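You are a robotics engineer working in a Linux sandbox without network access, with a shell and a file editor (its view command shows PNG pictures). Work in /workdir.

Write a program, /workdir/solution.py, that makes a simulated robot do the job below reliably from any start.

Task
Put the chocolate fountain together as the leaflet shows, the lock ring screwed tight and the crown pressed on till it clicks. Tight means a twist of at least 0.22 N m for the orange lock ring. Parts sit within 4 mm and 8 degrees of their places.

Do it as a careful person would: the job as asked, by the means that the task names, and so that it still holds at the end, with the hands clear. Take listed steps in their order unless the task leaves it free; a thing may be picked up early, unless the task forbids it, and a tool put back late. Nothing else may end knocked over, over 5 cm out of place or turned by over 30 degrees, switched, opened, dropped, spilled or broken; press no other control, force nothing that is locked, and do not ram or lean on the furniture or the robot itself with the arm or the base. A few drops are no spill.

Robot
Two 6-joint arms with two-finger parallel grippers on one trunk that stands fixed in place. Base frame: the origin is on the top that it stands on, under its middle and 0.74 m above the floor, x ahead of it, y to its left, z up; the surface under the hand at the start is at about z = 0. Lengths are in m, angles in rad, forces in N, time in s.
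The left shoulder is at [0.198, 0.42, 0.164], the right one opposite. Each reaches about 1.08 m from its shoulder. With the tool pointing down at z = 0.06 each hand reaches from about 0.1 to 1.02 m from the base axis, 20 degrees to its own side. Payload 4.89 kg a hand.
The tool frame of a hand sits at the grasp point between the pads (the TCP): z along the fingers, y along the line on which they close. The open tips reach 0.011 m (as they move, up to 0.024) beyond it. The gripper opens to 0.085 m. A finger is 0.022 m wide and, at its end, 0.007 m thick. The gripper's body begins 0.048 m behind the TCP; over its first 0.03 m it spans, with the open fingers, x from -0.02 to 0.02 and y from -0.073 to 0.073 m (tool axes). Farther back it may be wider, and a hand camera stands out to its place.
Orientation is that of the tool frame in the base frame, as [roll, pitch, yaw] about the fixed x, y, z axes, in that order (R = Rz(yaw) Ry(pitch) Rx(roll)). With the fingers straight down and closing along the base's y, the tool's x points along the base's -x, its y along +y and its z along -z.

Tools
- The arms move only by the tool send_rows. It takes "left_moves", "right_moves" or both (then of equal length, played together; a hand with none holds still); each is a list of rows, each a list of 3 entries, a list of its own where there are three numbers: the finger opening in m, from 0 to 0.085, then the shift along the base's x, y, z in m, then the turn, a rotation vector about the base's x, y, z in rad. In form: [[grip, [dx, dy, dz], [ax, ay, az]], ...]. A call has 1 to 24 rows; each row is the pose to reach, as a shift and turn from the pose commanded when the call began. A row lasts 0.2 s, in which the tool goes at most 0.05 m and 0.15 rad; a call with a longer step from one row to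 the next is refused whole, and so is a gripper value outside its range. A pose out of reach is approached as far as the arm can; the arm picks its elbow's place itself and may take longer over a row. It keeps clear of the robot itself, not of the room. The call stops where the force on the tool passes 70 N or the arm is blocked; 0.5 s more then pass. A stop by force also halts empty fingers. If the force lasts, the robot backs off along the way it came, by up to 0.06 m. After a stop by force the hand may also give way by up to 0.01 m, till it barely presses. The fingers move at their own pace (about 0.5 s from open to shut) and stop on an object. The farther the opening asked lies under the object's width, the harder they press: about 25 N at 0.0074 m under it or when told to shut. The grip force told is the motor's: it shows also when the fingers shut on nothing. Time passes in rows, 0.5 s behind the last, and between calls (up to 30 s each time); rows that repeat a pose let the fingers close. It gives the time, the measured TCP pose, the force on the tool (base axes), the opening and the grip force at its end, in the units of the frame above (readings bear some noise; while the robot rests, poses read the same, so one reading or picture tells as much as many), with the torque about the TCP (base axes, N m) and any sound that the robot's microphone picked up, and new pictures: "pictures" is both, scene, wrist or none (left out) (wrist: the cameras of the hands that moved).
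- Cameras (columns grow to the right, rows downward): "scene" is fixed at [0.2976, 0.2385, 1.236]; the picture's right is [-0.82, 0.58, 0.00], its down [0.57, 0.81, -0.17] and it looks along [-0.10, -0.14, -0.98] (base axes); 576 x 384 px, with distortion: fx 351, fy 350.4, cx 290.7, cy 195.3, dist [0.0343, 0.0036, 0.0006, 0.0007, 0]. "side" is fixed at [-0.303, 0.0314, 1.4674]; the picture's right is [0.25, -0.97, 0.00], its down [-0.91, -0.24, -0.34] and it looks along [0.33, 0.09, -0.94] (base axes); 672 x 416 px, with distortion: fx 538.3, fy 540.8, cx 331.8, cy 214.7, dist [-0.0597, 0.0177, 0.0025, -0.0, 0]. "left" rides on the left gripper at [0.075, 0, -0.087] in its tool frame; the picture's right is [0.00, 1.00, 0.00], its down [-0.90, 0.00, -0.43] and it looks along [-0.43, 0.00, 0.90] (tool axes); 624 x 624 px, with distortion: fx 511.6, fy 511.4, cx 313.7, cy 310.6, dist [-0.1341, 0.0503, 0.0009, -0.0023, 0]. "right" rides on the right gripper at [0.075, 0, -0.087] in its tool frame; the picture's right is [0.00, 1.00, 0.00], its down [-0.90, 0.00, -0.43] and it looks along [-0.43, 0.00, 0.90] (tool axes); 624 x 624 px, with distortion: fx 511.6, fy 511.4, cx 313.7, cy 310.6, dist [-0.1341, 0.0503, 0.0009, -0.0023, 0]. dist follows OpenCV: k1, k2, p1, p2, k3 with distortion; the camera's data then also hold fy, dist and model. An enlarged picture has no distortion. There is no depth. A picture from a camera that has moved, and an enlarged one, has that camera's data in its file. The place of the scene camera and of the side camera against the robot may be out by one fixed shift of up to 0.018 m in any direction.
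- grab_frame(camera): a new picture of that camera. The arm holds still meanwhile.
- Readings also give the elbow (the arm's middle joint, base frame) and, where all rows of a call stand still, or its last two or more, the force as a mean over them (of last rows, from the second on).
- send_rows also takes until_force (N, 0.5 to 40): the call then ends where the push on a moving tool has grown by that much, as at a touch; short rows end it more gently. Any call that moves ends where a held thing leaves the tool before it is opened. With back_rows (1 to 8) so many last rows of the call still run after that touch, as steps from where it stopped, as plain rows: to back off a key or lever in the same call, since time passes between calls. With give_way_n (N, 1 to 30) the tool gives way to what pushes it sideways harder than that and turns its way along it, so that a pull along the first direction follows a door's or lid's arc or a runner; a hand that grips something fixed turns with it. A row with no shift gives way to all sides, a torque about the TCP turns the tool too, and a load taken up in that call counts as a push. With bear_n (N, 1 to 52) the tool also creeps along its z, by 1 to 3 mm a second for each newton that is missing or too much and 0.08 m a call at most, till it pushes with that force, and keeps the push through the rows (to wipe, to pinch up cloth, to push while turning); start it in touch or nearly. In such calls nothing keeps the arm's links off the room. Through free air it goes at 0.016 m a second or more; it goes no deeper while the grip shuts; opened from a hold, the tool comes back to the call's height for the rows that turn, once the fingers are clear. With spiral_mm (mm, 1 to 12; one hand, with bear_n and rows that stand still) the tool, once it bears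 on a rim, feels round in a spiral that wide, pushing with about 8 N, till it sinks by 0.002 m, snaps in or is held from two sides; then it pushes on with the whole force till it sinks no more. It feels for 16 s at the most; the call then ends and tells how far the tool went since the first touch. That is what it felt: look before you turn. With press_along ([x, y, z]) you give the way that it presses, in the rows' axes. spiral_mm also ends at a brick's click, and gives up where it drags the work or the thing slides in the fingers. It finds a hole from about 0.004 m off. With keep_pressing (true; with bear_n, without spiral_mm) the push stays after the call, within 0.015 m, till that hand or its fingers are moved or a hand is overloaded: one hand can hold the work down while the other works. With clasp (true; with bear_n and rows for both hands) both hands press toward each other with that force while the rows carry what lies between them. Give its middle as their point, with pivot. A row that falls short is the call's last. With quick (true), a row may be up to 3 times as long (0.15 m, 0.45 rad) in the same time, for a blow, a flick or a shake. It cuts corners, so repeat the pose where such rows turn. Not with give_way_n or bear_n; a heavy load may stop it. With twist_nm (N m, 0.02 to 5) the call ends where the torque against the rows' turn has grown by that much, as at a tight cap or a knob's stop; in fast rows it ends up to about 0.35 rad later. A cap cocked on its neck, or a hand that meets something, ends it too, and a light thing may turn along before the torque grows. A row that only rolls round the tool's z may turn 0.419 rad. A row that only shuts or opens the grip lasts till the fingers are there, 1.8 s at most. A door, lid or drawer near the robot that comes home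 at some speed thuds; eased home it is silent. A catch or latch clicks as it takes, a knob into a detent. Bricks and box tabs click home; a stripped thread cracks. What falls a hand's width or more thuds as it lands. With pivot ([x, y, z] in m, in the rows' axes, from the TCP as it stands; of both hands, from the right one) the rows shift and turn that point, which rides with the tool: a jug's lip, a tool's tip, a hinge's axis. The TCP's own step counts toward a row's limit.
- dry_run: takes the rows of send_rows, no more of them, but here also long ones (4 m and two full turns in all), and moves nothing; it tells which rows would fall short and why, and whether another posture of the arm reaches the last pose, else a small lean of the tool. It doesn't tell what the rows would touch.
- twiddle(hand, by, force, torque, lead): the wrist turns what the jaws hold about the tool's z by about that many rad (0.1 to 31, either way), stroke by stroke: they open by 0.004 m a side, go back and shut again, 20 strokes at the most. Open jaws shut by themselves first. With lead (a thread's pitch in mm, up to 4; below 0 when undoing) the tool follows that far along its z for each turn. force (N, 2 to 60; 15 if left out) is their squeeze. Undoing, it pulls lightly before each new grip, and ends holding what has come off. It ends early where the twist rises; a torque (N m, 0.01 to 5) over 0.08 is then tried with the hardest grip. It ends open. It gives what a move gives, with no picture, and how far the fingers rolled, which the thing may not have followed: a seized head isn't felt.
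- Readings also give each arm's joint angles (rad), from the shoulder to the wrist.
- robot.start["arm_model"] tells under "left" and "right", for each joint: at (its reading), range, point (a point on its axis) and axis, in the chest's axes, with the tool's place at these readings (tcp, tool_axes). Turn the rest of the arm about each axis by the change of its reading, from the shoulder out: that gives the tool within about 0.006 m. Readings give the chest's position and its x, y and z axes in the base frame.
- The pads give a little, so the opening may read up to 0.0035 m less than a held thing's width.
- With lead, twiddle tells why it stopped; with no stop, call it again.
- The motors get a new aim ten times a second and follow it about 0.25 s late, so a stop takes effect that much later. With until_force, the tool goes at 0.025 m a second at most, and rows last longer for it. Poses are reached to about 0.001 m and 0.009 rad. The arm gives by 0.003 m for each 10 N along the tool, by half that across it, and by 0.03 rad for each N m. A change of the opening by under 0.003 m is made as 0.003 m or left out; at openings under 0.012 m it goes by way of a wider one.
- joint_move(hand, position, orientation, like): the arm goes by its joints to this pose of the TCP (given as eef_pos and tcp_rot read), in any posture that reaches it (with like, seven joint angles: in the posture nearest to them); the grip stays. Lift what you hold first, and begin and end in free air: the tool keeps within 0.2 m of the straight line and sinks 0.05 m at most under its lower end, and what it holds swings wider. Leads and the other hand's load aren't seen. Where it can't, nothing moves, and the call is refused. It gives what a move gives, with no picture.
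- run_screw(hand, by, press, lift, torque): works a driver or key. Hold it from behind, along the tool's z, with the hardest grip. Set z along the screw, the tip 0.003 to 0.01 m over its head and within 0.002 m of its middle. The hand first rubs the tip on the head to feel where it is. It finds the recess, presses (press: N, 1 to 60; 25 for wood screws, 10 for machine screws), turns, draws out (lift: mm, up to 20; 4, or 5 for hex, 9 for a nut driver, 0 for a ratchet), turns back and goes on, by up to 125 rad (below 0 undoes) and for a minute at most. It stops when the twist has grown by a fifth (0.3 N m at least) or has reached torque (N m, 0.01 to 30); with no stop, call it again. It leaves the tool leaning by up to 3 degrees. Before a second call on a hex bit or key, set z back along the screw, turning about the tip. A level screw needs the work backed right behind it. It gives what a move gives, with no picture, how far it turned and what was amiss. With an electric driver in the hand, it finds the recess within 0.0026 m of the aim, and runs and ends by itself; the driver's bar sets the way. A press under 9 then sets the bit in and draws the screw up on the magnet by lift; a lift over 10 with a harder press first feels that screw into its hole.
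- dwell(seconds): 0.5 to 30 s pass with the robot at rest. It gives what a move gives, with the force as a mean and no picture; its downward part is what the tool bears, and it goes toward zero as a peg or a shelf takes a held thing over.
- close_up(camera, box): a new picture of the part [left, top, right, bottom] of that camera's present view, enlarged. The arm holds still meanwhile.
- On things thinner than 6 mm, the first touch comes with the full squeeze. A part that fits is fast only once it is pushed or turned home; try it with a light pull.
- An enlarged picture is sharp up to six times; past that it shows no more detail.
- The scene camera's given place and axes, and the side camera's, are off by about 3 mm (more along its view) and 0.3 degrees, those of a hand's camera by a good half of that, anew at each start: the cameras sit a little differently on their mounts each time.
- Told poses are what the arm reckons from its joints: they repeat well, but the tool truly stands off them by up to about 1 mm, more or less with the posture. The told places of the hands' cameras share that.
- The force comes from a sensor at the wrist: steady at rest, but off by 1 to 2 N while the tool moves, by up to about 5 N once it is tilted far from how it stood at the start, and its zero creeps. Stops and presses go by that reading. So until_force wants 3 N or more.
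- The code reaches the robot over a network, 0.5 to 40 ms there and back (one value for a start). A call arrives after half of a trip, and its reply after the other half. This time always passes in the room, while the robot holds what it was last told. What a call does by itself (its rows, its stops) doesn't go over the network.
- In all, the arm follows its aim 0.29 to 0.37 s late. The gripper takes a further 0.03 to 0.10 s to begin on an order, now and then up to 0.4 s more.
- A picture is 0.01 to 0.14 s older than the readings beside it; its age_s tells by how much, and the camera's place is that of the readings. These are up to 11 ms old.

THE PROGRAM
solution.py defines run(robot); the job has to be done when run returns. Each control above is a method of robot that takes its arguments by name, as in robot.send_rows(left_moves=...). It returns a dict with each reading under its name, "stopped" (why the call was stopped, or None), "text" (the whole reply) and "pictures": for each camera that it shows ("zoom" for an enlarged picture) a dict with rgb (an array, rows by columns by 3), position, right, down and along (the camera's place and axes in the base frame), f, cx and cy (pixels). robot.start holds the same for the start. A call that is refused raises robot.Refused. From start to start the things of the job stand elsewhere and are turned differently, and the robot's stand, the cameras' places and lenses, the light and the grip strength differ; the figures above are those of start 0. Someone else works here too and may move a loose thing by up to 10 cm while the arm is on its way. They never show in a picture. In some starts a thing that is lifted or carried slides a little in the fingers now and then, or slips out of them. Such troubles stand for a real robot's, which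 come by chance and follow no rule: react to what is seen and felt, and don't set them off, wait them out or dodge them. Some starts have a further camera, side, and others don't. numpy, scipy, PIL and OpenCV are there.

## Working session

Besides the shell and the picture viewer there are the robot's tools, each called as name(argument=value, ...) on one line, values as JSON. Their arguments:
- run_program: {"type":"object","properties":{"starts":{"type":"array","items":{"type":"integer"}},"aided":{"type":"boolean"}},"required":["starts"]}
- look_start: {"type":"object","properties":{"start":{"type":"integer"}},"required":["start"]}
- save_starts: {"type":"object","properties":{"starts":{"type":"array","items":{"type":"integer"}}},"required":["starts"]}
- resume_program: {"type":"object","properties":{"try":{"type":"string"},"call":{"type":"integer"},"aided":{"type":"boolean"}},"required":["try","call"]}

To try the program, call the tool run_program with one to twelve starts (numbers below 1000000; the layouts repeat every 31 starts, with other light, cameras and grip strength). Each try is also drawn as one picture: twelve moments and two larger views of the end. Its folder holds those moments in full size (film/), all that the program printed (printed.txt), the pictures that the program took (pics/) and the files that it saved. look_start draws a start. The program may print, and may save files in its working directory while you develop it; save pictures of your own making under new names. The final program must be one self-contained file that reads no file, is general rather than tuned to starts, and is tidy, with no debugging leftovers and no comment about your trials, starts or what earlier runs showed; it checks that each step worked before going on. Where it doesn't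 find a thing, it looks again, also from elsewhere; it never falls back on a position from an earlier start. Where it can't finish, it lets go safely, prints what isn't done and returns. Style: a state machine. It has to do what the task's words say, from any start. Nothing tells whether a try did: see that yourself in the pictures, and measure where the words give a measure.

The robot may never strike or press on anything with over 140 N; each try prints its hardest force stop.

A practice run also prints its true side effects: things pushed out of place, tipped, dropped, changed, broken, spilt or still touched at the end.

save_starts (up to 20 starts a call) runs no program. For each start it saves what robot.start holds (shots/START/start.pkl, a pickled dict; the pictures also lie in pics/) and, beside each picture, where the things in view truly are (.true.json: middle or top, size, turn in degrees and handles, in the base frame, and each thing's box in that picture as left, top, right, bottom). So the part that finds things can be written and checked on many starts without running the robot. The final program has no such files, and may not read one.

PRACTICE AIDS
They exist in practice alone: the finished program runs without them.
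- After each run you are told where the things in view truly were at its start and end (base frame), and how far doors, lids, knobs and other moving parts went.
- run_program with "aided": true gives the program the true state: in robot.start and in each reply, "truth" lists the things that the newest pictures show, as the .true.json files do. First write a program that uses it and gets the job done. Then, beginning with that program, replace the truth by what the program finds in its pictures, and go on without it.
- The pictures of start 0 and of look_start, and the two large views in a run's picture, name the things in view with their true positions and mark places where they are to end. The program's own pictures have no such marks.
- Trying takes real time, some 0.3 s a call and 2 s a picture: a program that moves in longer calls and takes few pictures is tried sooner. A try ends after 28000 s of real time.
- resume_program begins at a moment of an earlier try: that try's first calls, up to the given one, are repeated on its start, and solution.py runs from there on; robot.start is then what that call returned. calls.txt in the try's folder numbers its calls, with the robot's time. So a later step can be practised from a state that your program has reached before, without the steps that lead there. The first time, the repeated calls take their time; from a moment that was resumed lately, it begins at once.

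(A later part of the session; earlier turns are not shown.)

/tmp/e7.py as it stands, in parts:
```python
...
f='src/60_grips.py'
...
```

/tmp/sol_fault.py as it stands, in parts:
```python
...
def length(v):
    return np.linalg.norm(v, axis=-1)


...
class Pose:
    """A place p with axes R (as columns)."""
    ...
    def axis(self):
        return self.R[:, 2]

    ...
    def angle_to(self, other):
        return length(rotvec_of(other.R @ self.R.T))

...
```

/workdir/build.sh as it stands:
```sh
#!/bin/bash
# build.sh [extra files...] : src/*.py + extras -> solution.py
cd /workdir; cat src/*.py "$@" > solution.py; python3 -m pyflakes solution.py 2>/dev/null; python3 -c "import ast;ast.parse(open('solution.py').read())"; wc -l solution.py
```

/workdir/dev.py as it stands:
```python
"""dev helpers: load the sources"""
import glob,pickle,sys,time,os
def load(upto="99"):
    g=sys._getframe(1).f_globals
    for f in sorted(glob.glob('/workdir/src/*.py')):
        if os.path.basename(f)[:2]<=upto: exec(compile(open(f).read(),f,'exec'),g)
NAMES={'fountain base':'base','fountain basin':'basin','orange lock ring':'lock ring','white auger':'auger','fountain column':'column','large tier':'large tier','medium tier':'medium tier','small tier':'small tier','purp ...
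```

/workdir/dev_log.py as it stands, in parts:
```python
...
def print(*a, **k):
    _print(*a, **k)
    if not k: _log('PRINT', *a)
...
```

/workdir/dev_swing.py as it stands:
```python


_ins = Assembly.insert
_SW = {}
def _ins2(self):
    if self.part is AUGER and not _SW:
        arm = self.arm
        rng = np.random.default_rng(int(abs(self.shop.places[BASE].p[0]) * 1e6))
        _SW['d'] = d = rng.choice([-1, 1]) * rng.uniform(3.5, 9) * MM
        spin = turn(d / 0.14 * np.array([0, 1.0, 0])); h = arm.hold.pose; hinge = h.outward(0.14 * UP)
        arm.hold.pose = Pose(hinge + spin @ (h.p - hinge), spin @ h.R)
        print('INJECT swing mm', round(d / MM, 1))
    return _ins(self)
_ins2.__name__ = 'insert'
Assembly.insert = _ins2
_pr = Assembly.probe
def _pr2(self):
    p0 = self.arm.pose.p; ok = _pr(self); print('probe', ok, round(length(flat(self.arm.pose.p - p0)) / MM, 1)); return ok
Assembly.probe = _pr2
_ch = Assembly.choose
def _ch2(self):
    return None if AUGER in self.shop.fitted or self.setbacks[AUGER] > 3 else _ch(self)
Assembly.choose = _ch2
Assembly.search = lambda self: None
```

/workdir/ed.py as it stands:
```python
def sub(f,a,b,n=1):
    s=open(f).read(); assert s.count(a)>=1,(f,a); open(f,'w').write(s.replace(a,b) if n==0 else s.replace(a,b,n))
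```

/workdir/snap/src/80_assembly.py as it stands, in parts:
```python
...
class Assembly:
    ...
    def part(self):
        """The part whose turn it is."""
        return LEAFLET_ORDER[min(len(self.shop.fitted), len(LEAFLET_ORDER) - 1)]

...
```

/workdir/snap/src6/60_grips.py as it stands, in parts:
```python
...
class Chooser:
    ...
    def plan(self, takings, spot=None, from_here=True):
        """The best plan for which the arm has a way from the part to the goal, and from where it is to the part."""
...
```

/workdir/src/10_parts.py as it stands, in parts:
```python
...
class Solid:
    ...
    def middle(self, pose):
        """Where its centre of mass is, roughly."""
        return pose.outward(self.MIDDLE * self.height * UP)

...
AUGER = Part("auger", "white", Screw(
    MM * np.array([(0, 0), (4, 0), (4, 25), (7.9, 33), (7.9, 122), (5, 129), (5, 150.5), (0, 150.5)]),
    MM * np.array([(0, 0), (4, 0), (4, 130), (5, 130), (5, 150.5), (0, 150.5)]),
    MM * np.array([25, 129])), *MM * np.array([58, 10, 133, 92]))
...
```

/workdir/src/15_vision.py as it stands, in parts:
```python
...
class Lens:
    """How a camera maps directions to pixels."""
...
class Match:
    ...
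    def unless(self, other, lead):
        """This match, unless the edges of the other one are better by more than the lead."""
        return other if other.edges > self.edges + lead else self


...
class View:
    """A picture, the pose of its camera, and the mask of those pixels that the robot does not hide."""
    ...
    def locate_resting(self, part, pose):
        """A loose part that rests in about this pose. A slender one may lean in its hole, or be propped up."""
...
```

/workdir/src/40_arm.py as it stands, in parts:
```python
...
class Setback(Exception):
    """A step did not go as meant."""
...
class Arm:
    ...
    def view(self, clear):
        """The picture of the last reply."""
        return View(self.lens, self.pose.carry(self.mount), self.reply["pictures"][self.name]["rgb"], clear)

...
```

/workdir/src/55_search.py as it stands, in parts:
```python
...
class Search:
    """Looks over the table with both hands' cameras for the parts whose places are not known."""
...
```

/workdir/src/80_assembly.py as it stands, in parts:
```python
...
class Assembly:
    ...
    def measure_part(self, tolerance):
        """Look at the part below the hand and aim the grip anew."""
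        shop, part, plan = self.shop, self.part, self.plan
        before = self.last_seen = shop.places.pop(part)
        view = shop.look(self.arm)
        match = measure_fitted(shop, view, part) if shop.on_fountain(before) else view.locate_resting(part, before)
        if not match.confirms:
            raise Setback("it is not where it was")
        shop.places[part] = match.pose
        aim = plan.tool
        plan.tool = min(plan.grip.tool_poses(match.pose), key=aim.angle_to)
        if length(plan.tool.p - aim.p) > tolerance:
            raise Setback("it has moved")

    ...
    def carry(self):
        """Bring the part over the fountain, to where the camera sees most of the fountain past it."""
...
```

View /workdir/m.png

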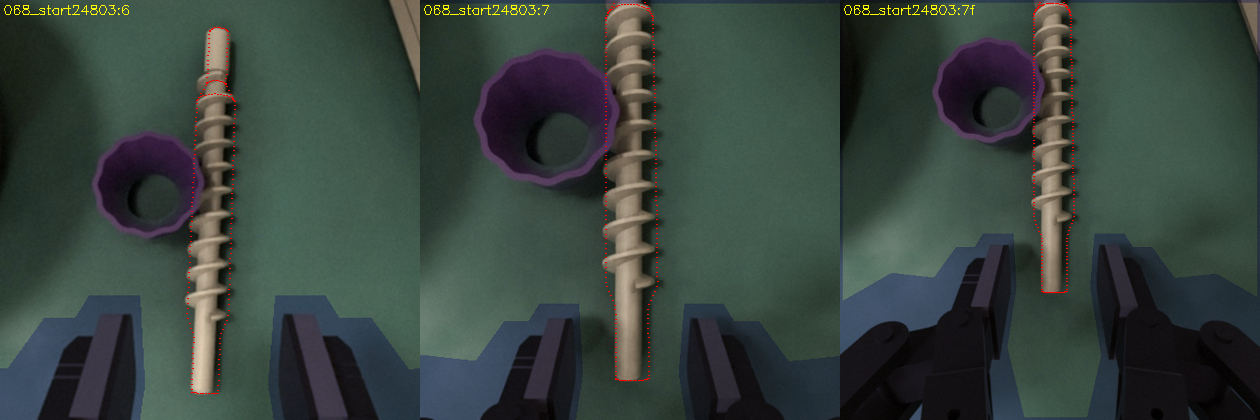

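```bash
cd /workdir && cat > t_flip.py <<'E'
from dev import load
load("15")
import glob,pickle,sys,multiprocessing as mp
cv2.setNumThreads(1)
def job(f):
    out=[]
    try: fits=pickle.load(open(f,'rb'))
    except Exception: return out
    last=None
    for k,d in enumerate(fits):
        if d['who']!='locate_resting' or d['name']!='auger': continue
        pose=Pose(*d['pose']); cam=Pose(*d['camera'])
        if not pose.lies or d['call']==last: continue
        last=d['call']
        rgb=cv2.imdecode(d['jpg'],1)
        v=View(Lens(dict(d['lens'],rgb=rgb)),cam,rgb,np.unpackbits(d['clear'])[:624*624].reshape(624,624).astype(bool))
        ms=[v.locate_resting(AUGER,p) for p in (pose,pose.carry(AUGER.solid.upside_down))]
        if max(m.merit for m in ms)<0.7: continue
        ms.sort(key=lambda m:m.pose.axis@[0.3,0.95,0])
        out.append(f"{f.split('/')[1]}:{k} dist {length(cam.p-AUGER.solid.middle(pose)):.2f} "+" | ".join(f"e={m.edges:.2f} c={m.colour:.2f} m={m.merit:.2f} d={m.doubt*1000:.1f} lean={np.degrees(m.pose.lean):.0f}" for m in ms))
    return out
if __name__=='__main__':
    fs=[f.replace('log.txt','fits.pkl') for f in sorted(glob.glob('runs/0[2-6]*/log.txt')) if int(f[5:8])>=26 and any('locate_resting auger' in l and 'lean=90' in l for l in open(f))]
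    fs=[f for f in fs if any(l.startswith('== approach auger') and ' 0.02' in l.split(' at ')[1][12:] for l in open(f.replace('fits.pkl','log.txt')))]
    for o in mp.Pool(2).map(job,fs):
        print('\n'.join(o[:9])); print()
E
OMP_NUM_THREADS=1 timeout 400 python t_flip.py
```

```text
026_start1:24 dist 0.33 e=0.76 c=0.95 m=1.23 d=0.3 lean=90 | e=0.57 c=0.97 m=1.06 d=0.4 lean=90
026_start1:30 dist 0.22 e=0.75 c=0.95 m=1.22 d=0.3 lean=90 | e=0.50 c=0.90 m=0.95 d=0.3 lean=90
026_start1:31 dist 0.15 e=0.74 c=0.82 m=1.16 d=0.2 lean=90 | e=0.45 c=0.80 m=0.85 d=0.2 lean=90
026_start1:33 dist 0.25 e=0.47 c=0.80 m=0.87 d=0.3 lean=90 | e=0.70 c=0.70 m=1.05 d=0.3 lean=90
026_start1:34 dist 0.20 e=0.58 c=0.76 m=0.96 d=0.2 lean=90 | e=0.75 c=0.81 m=1.16 d=0.3 lean=90
026_start1:40 dist 0.33 e=0.64 c=0.97 m=1.12 d=2.5 lean=98 | e=0.82 c=0.96 m=1.30 d=0.4 lean=90
026_start1:42 dist 0.25 e=0.49 c=0.86 m=0.92 d=0.3 lean=90 | e=0.68 c=0.79 m=1.07 d=0.3 lean=90
026_start1:43 dist 0.20 e=0.58 c=0.79 m=0.98 d=0.2 lean=90 | e=0.75 c=0.82 m=1.16 d=0.3 lean=90

026_start2:30 dist 0.33 e=0.50 c=0.55 m=0.78 d=3.0 lean=99 | e=0.45 c=0.61 m=0.75 d=0.5 lean=90
026_start2:33 dist 0.33 e=0.55 c=0.88 m=0.99 d=0.4 lean=90 | e=0.77 c=0.97 m=1.25 d=0.3 lean=90
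026_start2:35 dist 0.33 e=0.59 c=0.98 m=1.08 d=0.4 lean=90 | e=0.74 c=1.00 m=1.24 d=0.4 lean=90
026_start2:37 dist 0.33 e=0.59 c=0.98 m=1.08 d=0.4 lean=90 | e=0.72 c=1.00 m=1.22 d=0.3 lean=90
026_start2:39 dist 0.33 e=0.63 c=1.00 m=1.13 d=0.4 lean=90 | e=0.75 c=1.00 m=1.25 d=0.3 lean=90
026_start2:41 dist 0.33 e=0.60 c=0.98 m=1.09 d=0.4 lean=90 | e=0.76 c=0.98 m=1.25 d=0.4 lean=90
026_start2:43 dist 0.33 e=0.46 c=0.95 m=0.94 d=0.5 lean=90 | e=0.76 c=1.00 m=1.26 d=0.3 lean=90
026_start2:45 dist 0.33 e=0.59 c=1.00 m=1.09 d=0.4 lean=90 | e=0.72 c=1.00 m=1.22 d=0.3 lean=90
026_start2:47 dist 0.33 e=0.62 c=1.00 m=1.12 d=0.4 lean=90 | e=0.76 c=1.00 m=1.26 d=0.3 lean=90

026_start3:25 dist 0.33 e=0.56 c=0.97 m=1.04 d=0.4 lean=90 | e=0.81 c=0.94 m=1.28 d=0.3 lean=90
026_start3:27 dist 0.24 e=0.59 c=0.95 m=1.06 d=0.3 lean=90 | e=0.77 c=0.97 m=1.26 d=0.3 lean=90
026_start3:28 dist 0.20 e=0.65 c=0.25 m=0.78 d=0.4 lean=90 | e=0.75 c=0.33 m=0.91 d=0.4 lean=90
026_start3:29 dist 0.33 e=0.56 c=1.00 m=1.06 d=0.4 lean=90 | e=0.63 c=0.97 m=1.12 d=0.4 lean=90
026_start3:31 dist 0.24 e=0.59 c=0.94 m=1.06 d=0.3 lean=90 | e=0.78 c=0.97 m=1.26 d=0.3 lean=90
026_start3:32 dist 0.20 e=0.60 c=0.25 m=0.72 d=0.4 lean=90 | e=0.76 c=0.33 m=0.93 d=0.4 lean=90
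026_start3:33 dist 0.33 e=0.89 c=0.97 m=1.37 d=0.3 lean=90 | e=0.60 c=0.97 m=1.09 d=0.3 lean=90
026_start3:35 dist 0.23 e=0.85 c=0.75 m=1.23 d=0.2 lean=90 | e=0.53 c=0.68 m=0.86 d=0.3 lean=90
026_start3:36 dist 0.15 e=0.70 c=0.94 m=1.17 d=0.2 lean=90 | e=0.60 c=0.88 m=1.04 d=0.2 lean=90

026_start7:24 dist 0.33 e=0.47 c=0.85 m=0.89 d=0.4 lean=90 | e=0.61 c=0.93 m=1.08 d=0.3 lean=90
026_start7:30 dist 0.21 e=0.45 c=0.95 m=0.93 d=0.2 lean=90 | e=0.72 c=0.93 m=1.18 d=0.2 lean=90
026_start7:31 dist 0.18 e=0.56 c=0.88 m=1.00 d=0.4 lean=90 | e=0.66 c=0.86 m=1.09 d=0.4 lean=90
026_start7:32 dist 0.21 e=0.57 c=0.92 m=1.04 d=0.3 lean=90 | e=0.64 c=0.91 m=1.10 d=0.3 lean=90
026_start7:33 dist 0.22 e=0.46 c=0.82 m=0.87 d=0.3 lean=90 | e=0.81 c=0.95 m=1.28 d=0.3 lean=90
026_start7:34 dist 0.22 e=0.41 c=0.90 m=0.86 d=0.3 lean=90 | e=0.66 c=0.95 m=1.13 d=0.3 lean=90
026_start7:35 dist 0.18 e=0.52 c=0.81 m=0.93 d=0.5 lean=90 | e=0.78 c=0.83 m=1.20 d=0.3 lean=90
026_start7:36 dist 0.20 e=0.56 c=0.82 m=0.98 d=0.3 lean=90 | e=0.84 c=0.84 m=1.26 d=0.2 lean=90
026_start7:37 dist 0.22 e=0.42 c=1.00 m=0.92 d=0.3 lean=90 | e=0.73 c=1.00 m=1.23 d=0.3 lean=90

026_start9:25 dist 0.33 e=0.74 c=0.98 m=1.23 d=0.4 lean=90 | e=0.64 c=0.98 m=1.13 d=0.4 lean=90
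026_start9:31 dist 0.24 e=0.77 c=1.00 m=1.27 d=0.3 lean=90 | e=0.52 c=1.00 m=1.02 d=0.2 lean=90
026_start9:32 dist 0.20 e=0.83 c=1.00 m=1.33 d=0.4 lean=90 | e=0.62 c=1.00 m=1.12 d=0.3 lean=90

031_start23:25 dist 0.33 e=0.44 c=0.69 m=0.78 d=0.5 lean=90 | e=0.53 c=0.68 m=0.87 d=2.6 lean=63
031_start23:29 dist 0.33 e=0.87 c=1.00 m=1.37 d=0.4 lean=90 | e=0.71 c=1.00 m=1.21 d=0.4 lean=90
031_start23:35 dist 0.23 e=0.88 c=0.88 m=1.32 d=0.2 lean=90 | e=0.43 c=0.85 m=0.86 d=0.3 lean=90
031_start23:36 dist 0.16 e=0.71 c=0.80 m=1.11 d=0.2 lean=90 | e=0.74 c=0.79 m=1.14 d=0.2 lean=90

031_start24:25 dist 0.33 e=0.55 c=0.81 m=0.96 d=0.4 lean=90 | e=0.83 c=0.73 m=1.20 d=0.3 lean=90
031_start24:31 dist 0.21 e=0.57 c=0.72 m=0.93 d=0.3 lean=90 | e=0.71 c=0.78 m=1.09 d=0.2 lean=90
031_start24:32 dist 0.16 e=0.52 c=0.85 m=0.95 d=0.3 lean=90 | e=0.67 c=0.83 m=1.09 d=0.2 lean=90
031_start24:34 dist 0.24 e=0.54 c=0.81 m=0.95 d=0.3 lean=90 | e=0.85 c=0.85 m=1.28 d=0.2 lean=90
031_start24:35 dist 0.16 e=0.52 c=0.73 m=0.88 d=0.2 lean=90 | e=0.57 c=0.83 m=0.99 d=0.2 lean=90

031_start27:24 dist 0.33 e=0.55 c=0.75 m=0.92 d=0.4 lean=90 | e=0.76 c=0.82 m=1.17 d=0.3 lean=90
031_start27:26 dist 0.18 e=0.68 c=0.74 m=1.05 d=0.4 lean=90 | e=0.72 c=0.60 m=1.02 d=0.4 lean=90
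031_start27:27 dist 0.11 e=0.56 c=0.62 m=0.87 d=0.4 lean=90 | e=0.67 c=0.66 m=1.00 d=0.3 lean=90
031_start27:29 dist 0.24 e=0.63 c=0.72 m=0.99 d=0.3 lean=90 | e=0.82 c=0.80 m=1.21 d=0.3 lean=90
031_start27:30 dist 0.21 e=0.59 c=0.60 m=0.89 d=0.3 lean=90 | e=0.78 c=0.70 m=1.13 d=0.4 lean=90

031_start28:26 dist 0.33 e=0.67 c=0.97 m=1.16 d=0.3 lean=90 | e=0.52 c=0.95 m=1.00 d=0.4 lean=90
031_start28:28 dist 0.33 e=0.71 c=0.95 m=1.19 d=0.3 lean=90 | e=0.56 c=0.93 m=1.02 d=0.4 lean=90
031_start28:30 dist 0.18 e=0.72 c=1.00 m=1.22 d=0.3 lean=90 | e=0.52 c=0.91 m=0.98 d=0.4 lean=90
031_start28:31 dist 0.11 e=0.53 c=0.83 m=0.94 d=0.4 lean=90 | e=0.49 c=0.92 m=0.95 d=0.4 lean=90
031_start28:33 dist 0.22 e=0.73 c=0.93 m=1.20 d=0.2 lean=90 | e=0.54 c=0.88 m=0.97 d=0.2 lean=90
031_start28:34 dist 0.16 e=0.66 c=0.61 m=0.96 d=0.2 lean=90 | e=0.55 c=0.58 m=0.84 d=0.2 lean=90

031_start30:24 dist 0.34 e=0.73 c=0.91 m=1.19 d=0.4 lean=90 | e=0.50 c=0.78 m=0.89 d=0.4 lean=90
031_start30:26 dist 0.23 e=0.83 c=0.93 m=1.30 d=0.2 lean=90 | e=0.56 c=0.88 m=0.99 d=0.3 lean=90
031_start30:27 dist 0.15 e=0.71 c=0.88 m=1.15 d=0.2 lean=90 | e=0.62 c=0.80 m=1.03 d=0.2 lean=90

032_start17:25 dist 0.33 e=0.43 c=0.70 m=0.78 d=0.5 lean=90 | e=0.65 c=0.77 m=1.03 d=0.4 lean=90
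032_start17:27 dist 0.20 e=0.44 c=0.75 m=0.81 d=0.3 lean=90 | e=0.78 c=0.82 m=1.19 d=0.3 lean=90
032_start17:28 dist 0.22 e=0.52 c=0.78 m=0.91 d=0.3 lean=90 | e=0.81 c=0.75 m=1.18 d=0.3 lean=90
032_start17:29 dist 0.22 e=0.47 c=0.66 m=0.79 d=0.3 lean=90 | e=0.66 c=0.76 m=1.04 d=0.2 lean=90
032_start17:35 dist 0.22 e=0.47 c=0.67 m=0.80 d=0.3 lean=90 | e=0.77 c=0.72 m=1.13 d=1.9 lean=100
032_start17:36 dist 0.20 e=0.52 c=0.75 m=0.89 d=1.5 lean=82 | e=0.76 c=0.86 m=1.19 d=0.3 lean=90
032_start17:37 dist 0.22 e=0.48 c=0.65 m=0.81 d=0.3 lean=90 | e=0.76 c=0.48 m=1.00 d=0.2 lean=90
032_start17:38 dist 0.33 e=0.50 c=0.73 m=0.86 d=0.4 lean=90 | e=0.72 c=0.83 m=1.14 d=0.4 lean=90
032_start17:40 dist 0.22 e=0.49 c=0.63 m=0.80 d=0.3 lean=90 | e=0.70 c=0.76 m=1.08 d=0.2 lean=90

032_start20:24 dist 0.33 e=0.81 c=0.73 m=1.17 d=0.3 lean=90 | e=0.69 c=0.67 m=1.02 d=0.3 lean=90
032_start20:26 dist 0.23 e=0.82 c=0.78 m=1.21 d=0.2 lean=90 | e=0.59 c=0.77 m=0.97 d=1.9 lean=97
032_start20:30 dist 0.23 e=0.82 c=0.76 m=1.20 d=0.2 lean=90 | e=0.46 c=0.81 m=0.86 d=0.3 lean=90
032_start20:31 dist 0.33 e=0.52 c=0.41 m=0.73 d=0.4 lean=90 | e=0.40 c=0.41 m=0.60 d=0.4 lean=90
032_start20:35 dist 0.33 e=0.83 c=0.73 m=1.19 d=0.3 lean=90 | e=0.62 c=0.65 m=0.95 d=0.4 lean=90
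032_start20:37 dist 0.23 e=0.81 c=0.81 m=1.21 d=0.2 lean=90 | e=0.46 c=0.73 m=0.83 d=0.3 lean=90
032_start20:38 dist 0.33 e=0.72 c=0.83 m=1.13 d=0.4 lean=90 | e=0.60 c=0.72 m=0.96 d=0.4 lean=90
032_start20:40 dist 0.23 e=0.86 c=0.79 m=1.25 d=0.2 lean=90 | e=0.46 c=0.76 m=0.84 d=1.9 lean=100
032_start20:41 dist 0.33 e=0.75 c=0.77 m=1.13 d=0.4 lean=90 | e=0.51 c=0.72 m=0.87 d=0.4 lean=90

032_start25:29 dist 0.33 e=0.67 c=1.00 m=1.17 d=0.3 lean=90 | e=0.50 c=0.97 m=0.98 d=0.4 lean=90
032_start25:31 dist 0.33 e=0.63 c=1.00 m=1.13 d=0.4 lean=90 | e=0.47 c=0.94 m=0.94 d=0.4 lean=90
032_start25:33 dist 0.21 e=0.75 c=0.98 m=1.24 d=0.3 lean=90 | e=0.52 c=0.97 m=1.00 d=0.2 lean=90
032_start25:34 dist 0.17 e=0.75 c=0.89 m=1.20 d=0.2 lean=90 | e=0.53 c=0.85 m=0.96 d=0.2 lean=90

032_start6:24 dist 0.33 e=0.57 c=0.90 m=1.02 d=0.4 lean=90 | e=0.78 c=0.93 m=1.24 d=0.3 lean=90
032_start6:26 dist 0.24 e=0.50 c=0.90 m=0.95 d=0.3 lean=90 | e=0.81 c=0.82 m=1.22 d=0.2 lean=90
032_start6:27 dist 0.16 e=0.57 c=0.97 m=1.05 d=0.2 lean=90 | e=0.63 c=0.94 m=1.11 d=0.2 lean=90

066_start24803:0 dist 0.33 e=0.63 c=0.80 m=1.03 d=2.6 lean=96 | e=0.70 c=0.68 m=1.04 d=0.3 lean=90
066_start24803:2 dist 0.33 e=0.65 c=0.77 m=1.03 d=2.6 lean=93 | e=0.72 c=0.75 m=1.09 d=0.4 lean=90
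066_start24803:8 dist 0.24 e=0.49 c=0.71 m=0.84 d=0.3 lean=90 | e=0.63 c=0.75 m=1.01 d=0.4 lean=90
066_start24803:9 dist 0.21 e=0.68 c=-0.05 m=0.65 d=0.4 lean=90 | e=0.84 c=-0.07 m=0.80 d=0.5 lean=90
066_start24803:38 dist 0.44 e=0.48 c=0.48 m=0.72 d=0.6 lean=90 | e=0.36 c=0.51 m=0.61 d=1.0 lean=90
066_start24803:51 dist 0.33 e=0.55 c=0.40 m=0.75 d=0.4 lean=90 | e=0.60 c=0.47 m=0.84 d=0.5 lean=90
066_start24803:65 dist 0.33 e=0.55 c=0.57 m=0.84 d=2.3 lean=101 | e=0.56 c=0.68 m=0.90 d=0.4 lean=90

067_start24803:0 dist 0.33 e=0.61 c=0.78 m=1.00 d=2.6 lean=96 | e=0.66 c=0.70 m=1.01 d=0.3 lean=90
067_start24803:2 dist 0.32 e=0.62 c=0.73 m=0.99 d=2.6 lean=95 | e=0.74 c=0.70 m=1.09 d=0.3 lean=90
067_start24803:8 dist 0.24 e=0.49 c=0.71 m=0.85 d=0.3 lean=90 | e=0.68 c=0.78 m=1.07 d=0.4 lean=90

068_start24803:0 dist 0.33 e=0.40 c=0.70 m=0.75 d=0.4 lean=90 | e=0.68 c=0.72 m=1.04 d=0.3 lean=90
068_start24803:6 dist 0.23 e=0.49 c=0.82 m=0.91 d=0.3 lean=90 | e=0.74 c=0.76 m=1.12 d=0.3 lean=90
068_start24803:7 dist 0.15 e=0.35 c=0.79 m=0.75 d=0.2 lean=90 | e=0.70 c=0.80 m=1.10 d=0.2 lean=90
```

```bash
cd /workdir && python - <<'E'
from ed import sub
f='src/80_assembly.py'
sub(f,'''        """Look at the part below the hand and aim the grip anew."""
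''','''        """Look at the part below the hand and aim the grip anew. From afar, the auger's two ends look alike."""
''')
sub(f,'''        if not match.confirms:
            raise Setback("it is not where it was")
''','''        if part is AUGER and before.lies:
            match = match.unless(view.locate_resting(part, before.carry(part.solid.upside_down)), 0.1)
        if not match.confirms:
            raise Setback("it is not where it was")
''')
sub(f,'''        if length(plan.tool.p - aim.p) > tolerance:
''','''        if length(plan.tool.p - aim.p) > tolerance or aim.angle_to(plan.tool) > 0.5:
''')
E
cat > dev_flip.py <<'E'


_rs = Search.run
def _rs2(self, *a, **k):
    _rs(self, *a, **k)
    p = self.shop.places
    if AUGER in p and not _SW.get('flipped') and p[AUGER].lies:
        if p[AUGER].axis[1] > 0: p[AUGER] = p[AUGER].carry(AUGER.solid.upside_down)
        _SW['flipped'] = True; print('INJECT flip')
Search.run = _rs2
E
sed -e 's/if self.part is AUGER and not _SW:/if self.part is AUGER and "d" not in _SW:/' -e '/Assembly.search = /d' dev_swing.py > dev_swing2.py; ./build.sh dev_log.py dev_r64.py dev_swing2.py dev_flip.py
```

```text
2565 solution.py
```

resume_program(try="062_start24803", call=116)

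```text
start 24803: the program ran to its end; ended at 491 s after 59 calls; force stops 0; side effects: none; picture: runs/070_start24803/film.png
truly, at the start (base frame, m): fountain base middle [0.314, -0.042, 0.046], turned -52.0 degrees; fountain basin middle [0.111, 0.209, 0.016], turned 57.0 degrees; white auger middle [0.439, -0.349, 0.082], turned -95.0 degrees; fountain column middle [0.11, -0.187, 0.071], turned 61.0 degrees; large tier middle [0.303, -0.285, 0.018], turned -170.0 degrees; medium tier middle [0.409, -0.497, 0.017], turned 110.0 degrees; small tier middle [0.224, -0.477, 0.015], turned -60.0 degrees; orange lock ring middle [0.415, 0.243, 0.007], turned -85.0 degrees; purple crown middle [0.465, -0.069, 0.012], turned 6.0 degrees; leaflet middle [0.665, -0.021, 0.133], turned -82.0 degrees; drying block middle [0.443, -0.314, 0.015], turned -95.0 degrees; milk pan middle [0.68, -0.61, 0.049], turned -90.0 degrees
truly, at the end (base frame, m): fountain base middle [0.314, -0.041, 0.046], turned -55.0 degrees; fountain basin middle [0.314, -0.042, 0.071], turned 54.0 degrees; white auger middle [0.321, -0.039, 0.133], turned -149.0 degrees; fountain column middle [0.11, -0.187, 0.071], turned 61.0 degrees; large tier middle [0.303, -0.285, 0.018], turned -170.0 degrees; medium tier middle [0.409, -0.497, 0.017], turned 110.0 degrees; small tier middle [0.224, -0.477, 0.015], turned -60.0 degrees; orange lock ring middle [0.314, -0.041, 0.084], turned -140.0 degrees; purple crown middle [0.447, -0.068, 0.012], turned 8.0 degrees; leaflet middle [0.665, -0.021, 0.133], turned -82.0 degrees; drying block middle [0.443, -0.314, 0.015], turned -95.0 degrees
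INJECT flip
auger: it has moved
INJECT swing mm 8.0
probe True 5.9
auger: fitted, -0.4 mm from its seat, leaning by 6.2 degrees
```

```bash
cd /workdir && ./build.sh && awk 'length>120' solution.py; grep -n -E "_log|pickle|INJECT|truth|open\(" solution.py; python -m pyflakes solution.py 2>/dev/null | head; cp solution.py snap/cand_071.py; cp -r src snap/src16; diff snap/cand_062.py solution.py
```

```text
2420 solution.py
1464,1466c1464,1469
<     def has_room(self, part, middle):
<         """Can the part be there? The leaflet shows pictures of the parts, and another part may have the place."""
<         shop = self.shop
---
>     def has_room(self, part, pose):
>         """Can the part be there? The leaflet shows pictures of the parts, and another part may have the place.
> 
>         A fallen part may lean on another or have knocked it away, so it yields only to those that look like it.
>         """
>         shop, middle = self.shop, part.solid.middle(pose)
1471,1473c1474,1478
<         apart = 0.0 if part in shop.fallen else 0.5 * part.solid.radius     # a fallen one may lean on another
<         return all(length(flat(middle - other.solid.middle(pose))) > other.solid.radius + apart
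<                    for other, pose in shop.places.items())
---
>         rivals, apart = LEAFLET_ORDER, 0.5 * part.solid.radius
>         if part in shop.fallen and not (part.solid.slender and pose.stands):
>             rivals, apart = [BASE] + DISHES * (part in DISHES), 0.0
>         return all(length(flat(middle - other.solid.middle(place))) > other.solid.radius + apart
>                    for other, place in shop.places.items() if other in rivals)
1482c1487
<             if part in places or not self.has_room(part, middle):
---
>             if part in places or not self.has_room(part, offer.pose):
1913c1918
<         if moved.edges > 0.5:
---
>         if moved.edges > 0.5 and moved.doubt < 1.6 * MM:
2072c2077
<         """Look at the part below the hand and aim the grip anew."""
---
>         """Look at the part below the hand and aim the grip anew. From afar, the auger's two ends look alike."""
2076a2082,2083
>         if part is AUGER and before.lies:
>             match = match.unless(view.locate_resting(part, before.carry(part.solid.upside_down)), 0.1)
2082c2089
<         if length(plan.tool.p - aim.p) > tolerance:
---
>         if length(plan.tool.p - aim.p) > tolerance or aim.angle_to(plan.tool) > 0.5:
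2213a2221,2222
>         if stuck and part is AUGER and slack < arm.held_pose.p[2] - seat < 0.02 and self.probe():
>             axis, stuck = flat(arm.held_pose.p), False
2226a2236,2246
> 
>     def probe(self):
>         """Feel for the auger's hole to both sides, as it may have swung between the pads. Tells if it went in."""
>         arm = self.arm
>         start, ahead = arm.pose, np.cross(arm.pose.R[:, 1], UP)
>         for offset in np.outer([2, 4, 6, 8, 10], [MM, -MM]).ravel():
>             tool = start.shifted(offset * ahead)
>             arm.move([Pose(arm.pose.p, tool.R).raised(0.006), tool.raised(0.006)], 0.1)
>             if not arm.feel(tool.raised(-0.008), 0.01, 5):
>                 return True
>         return False
```

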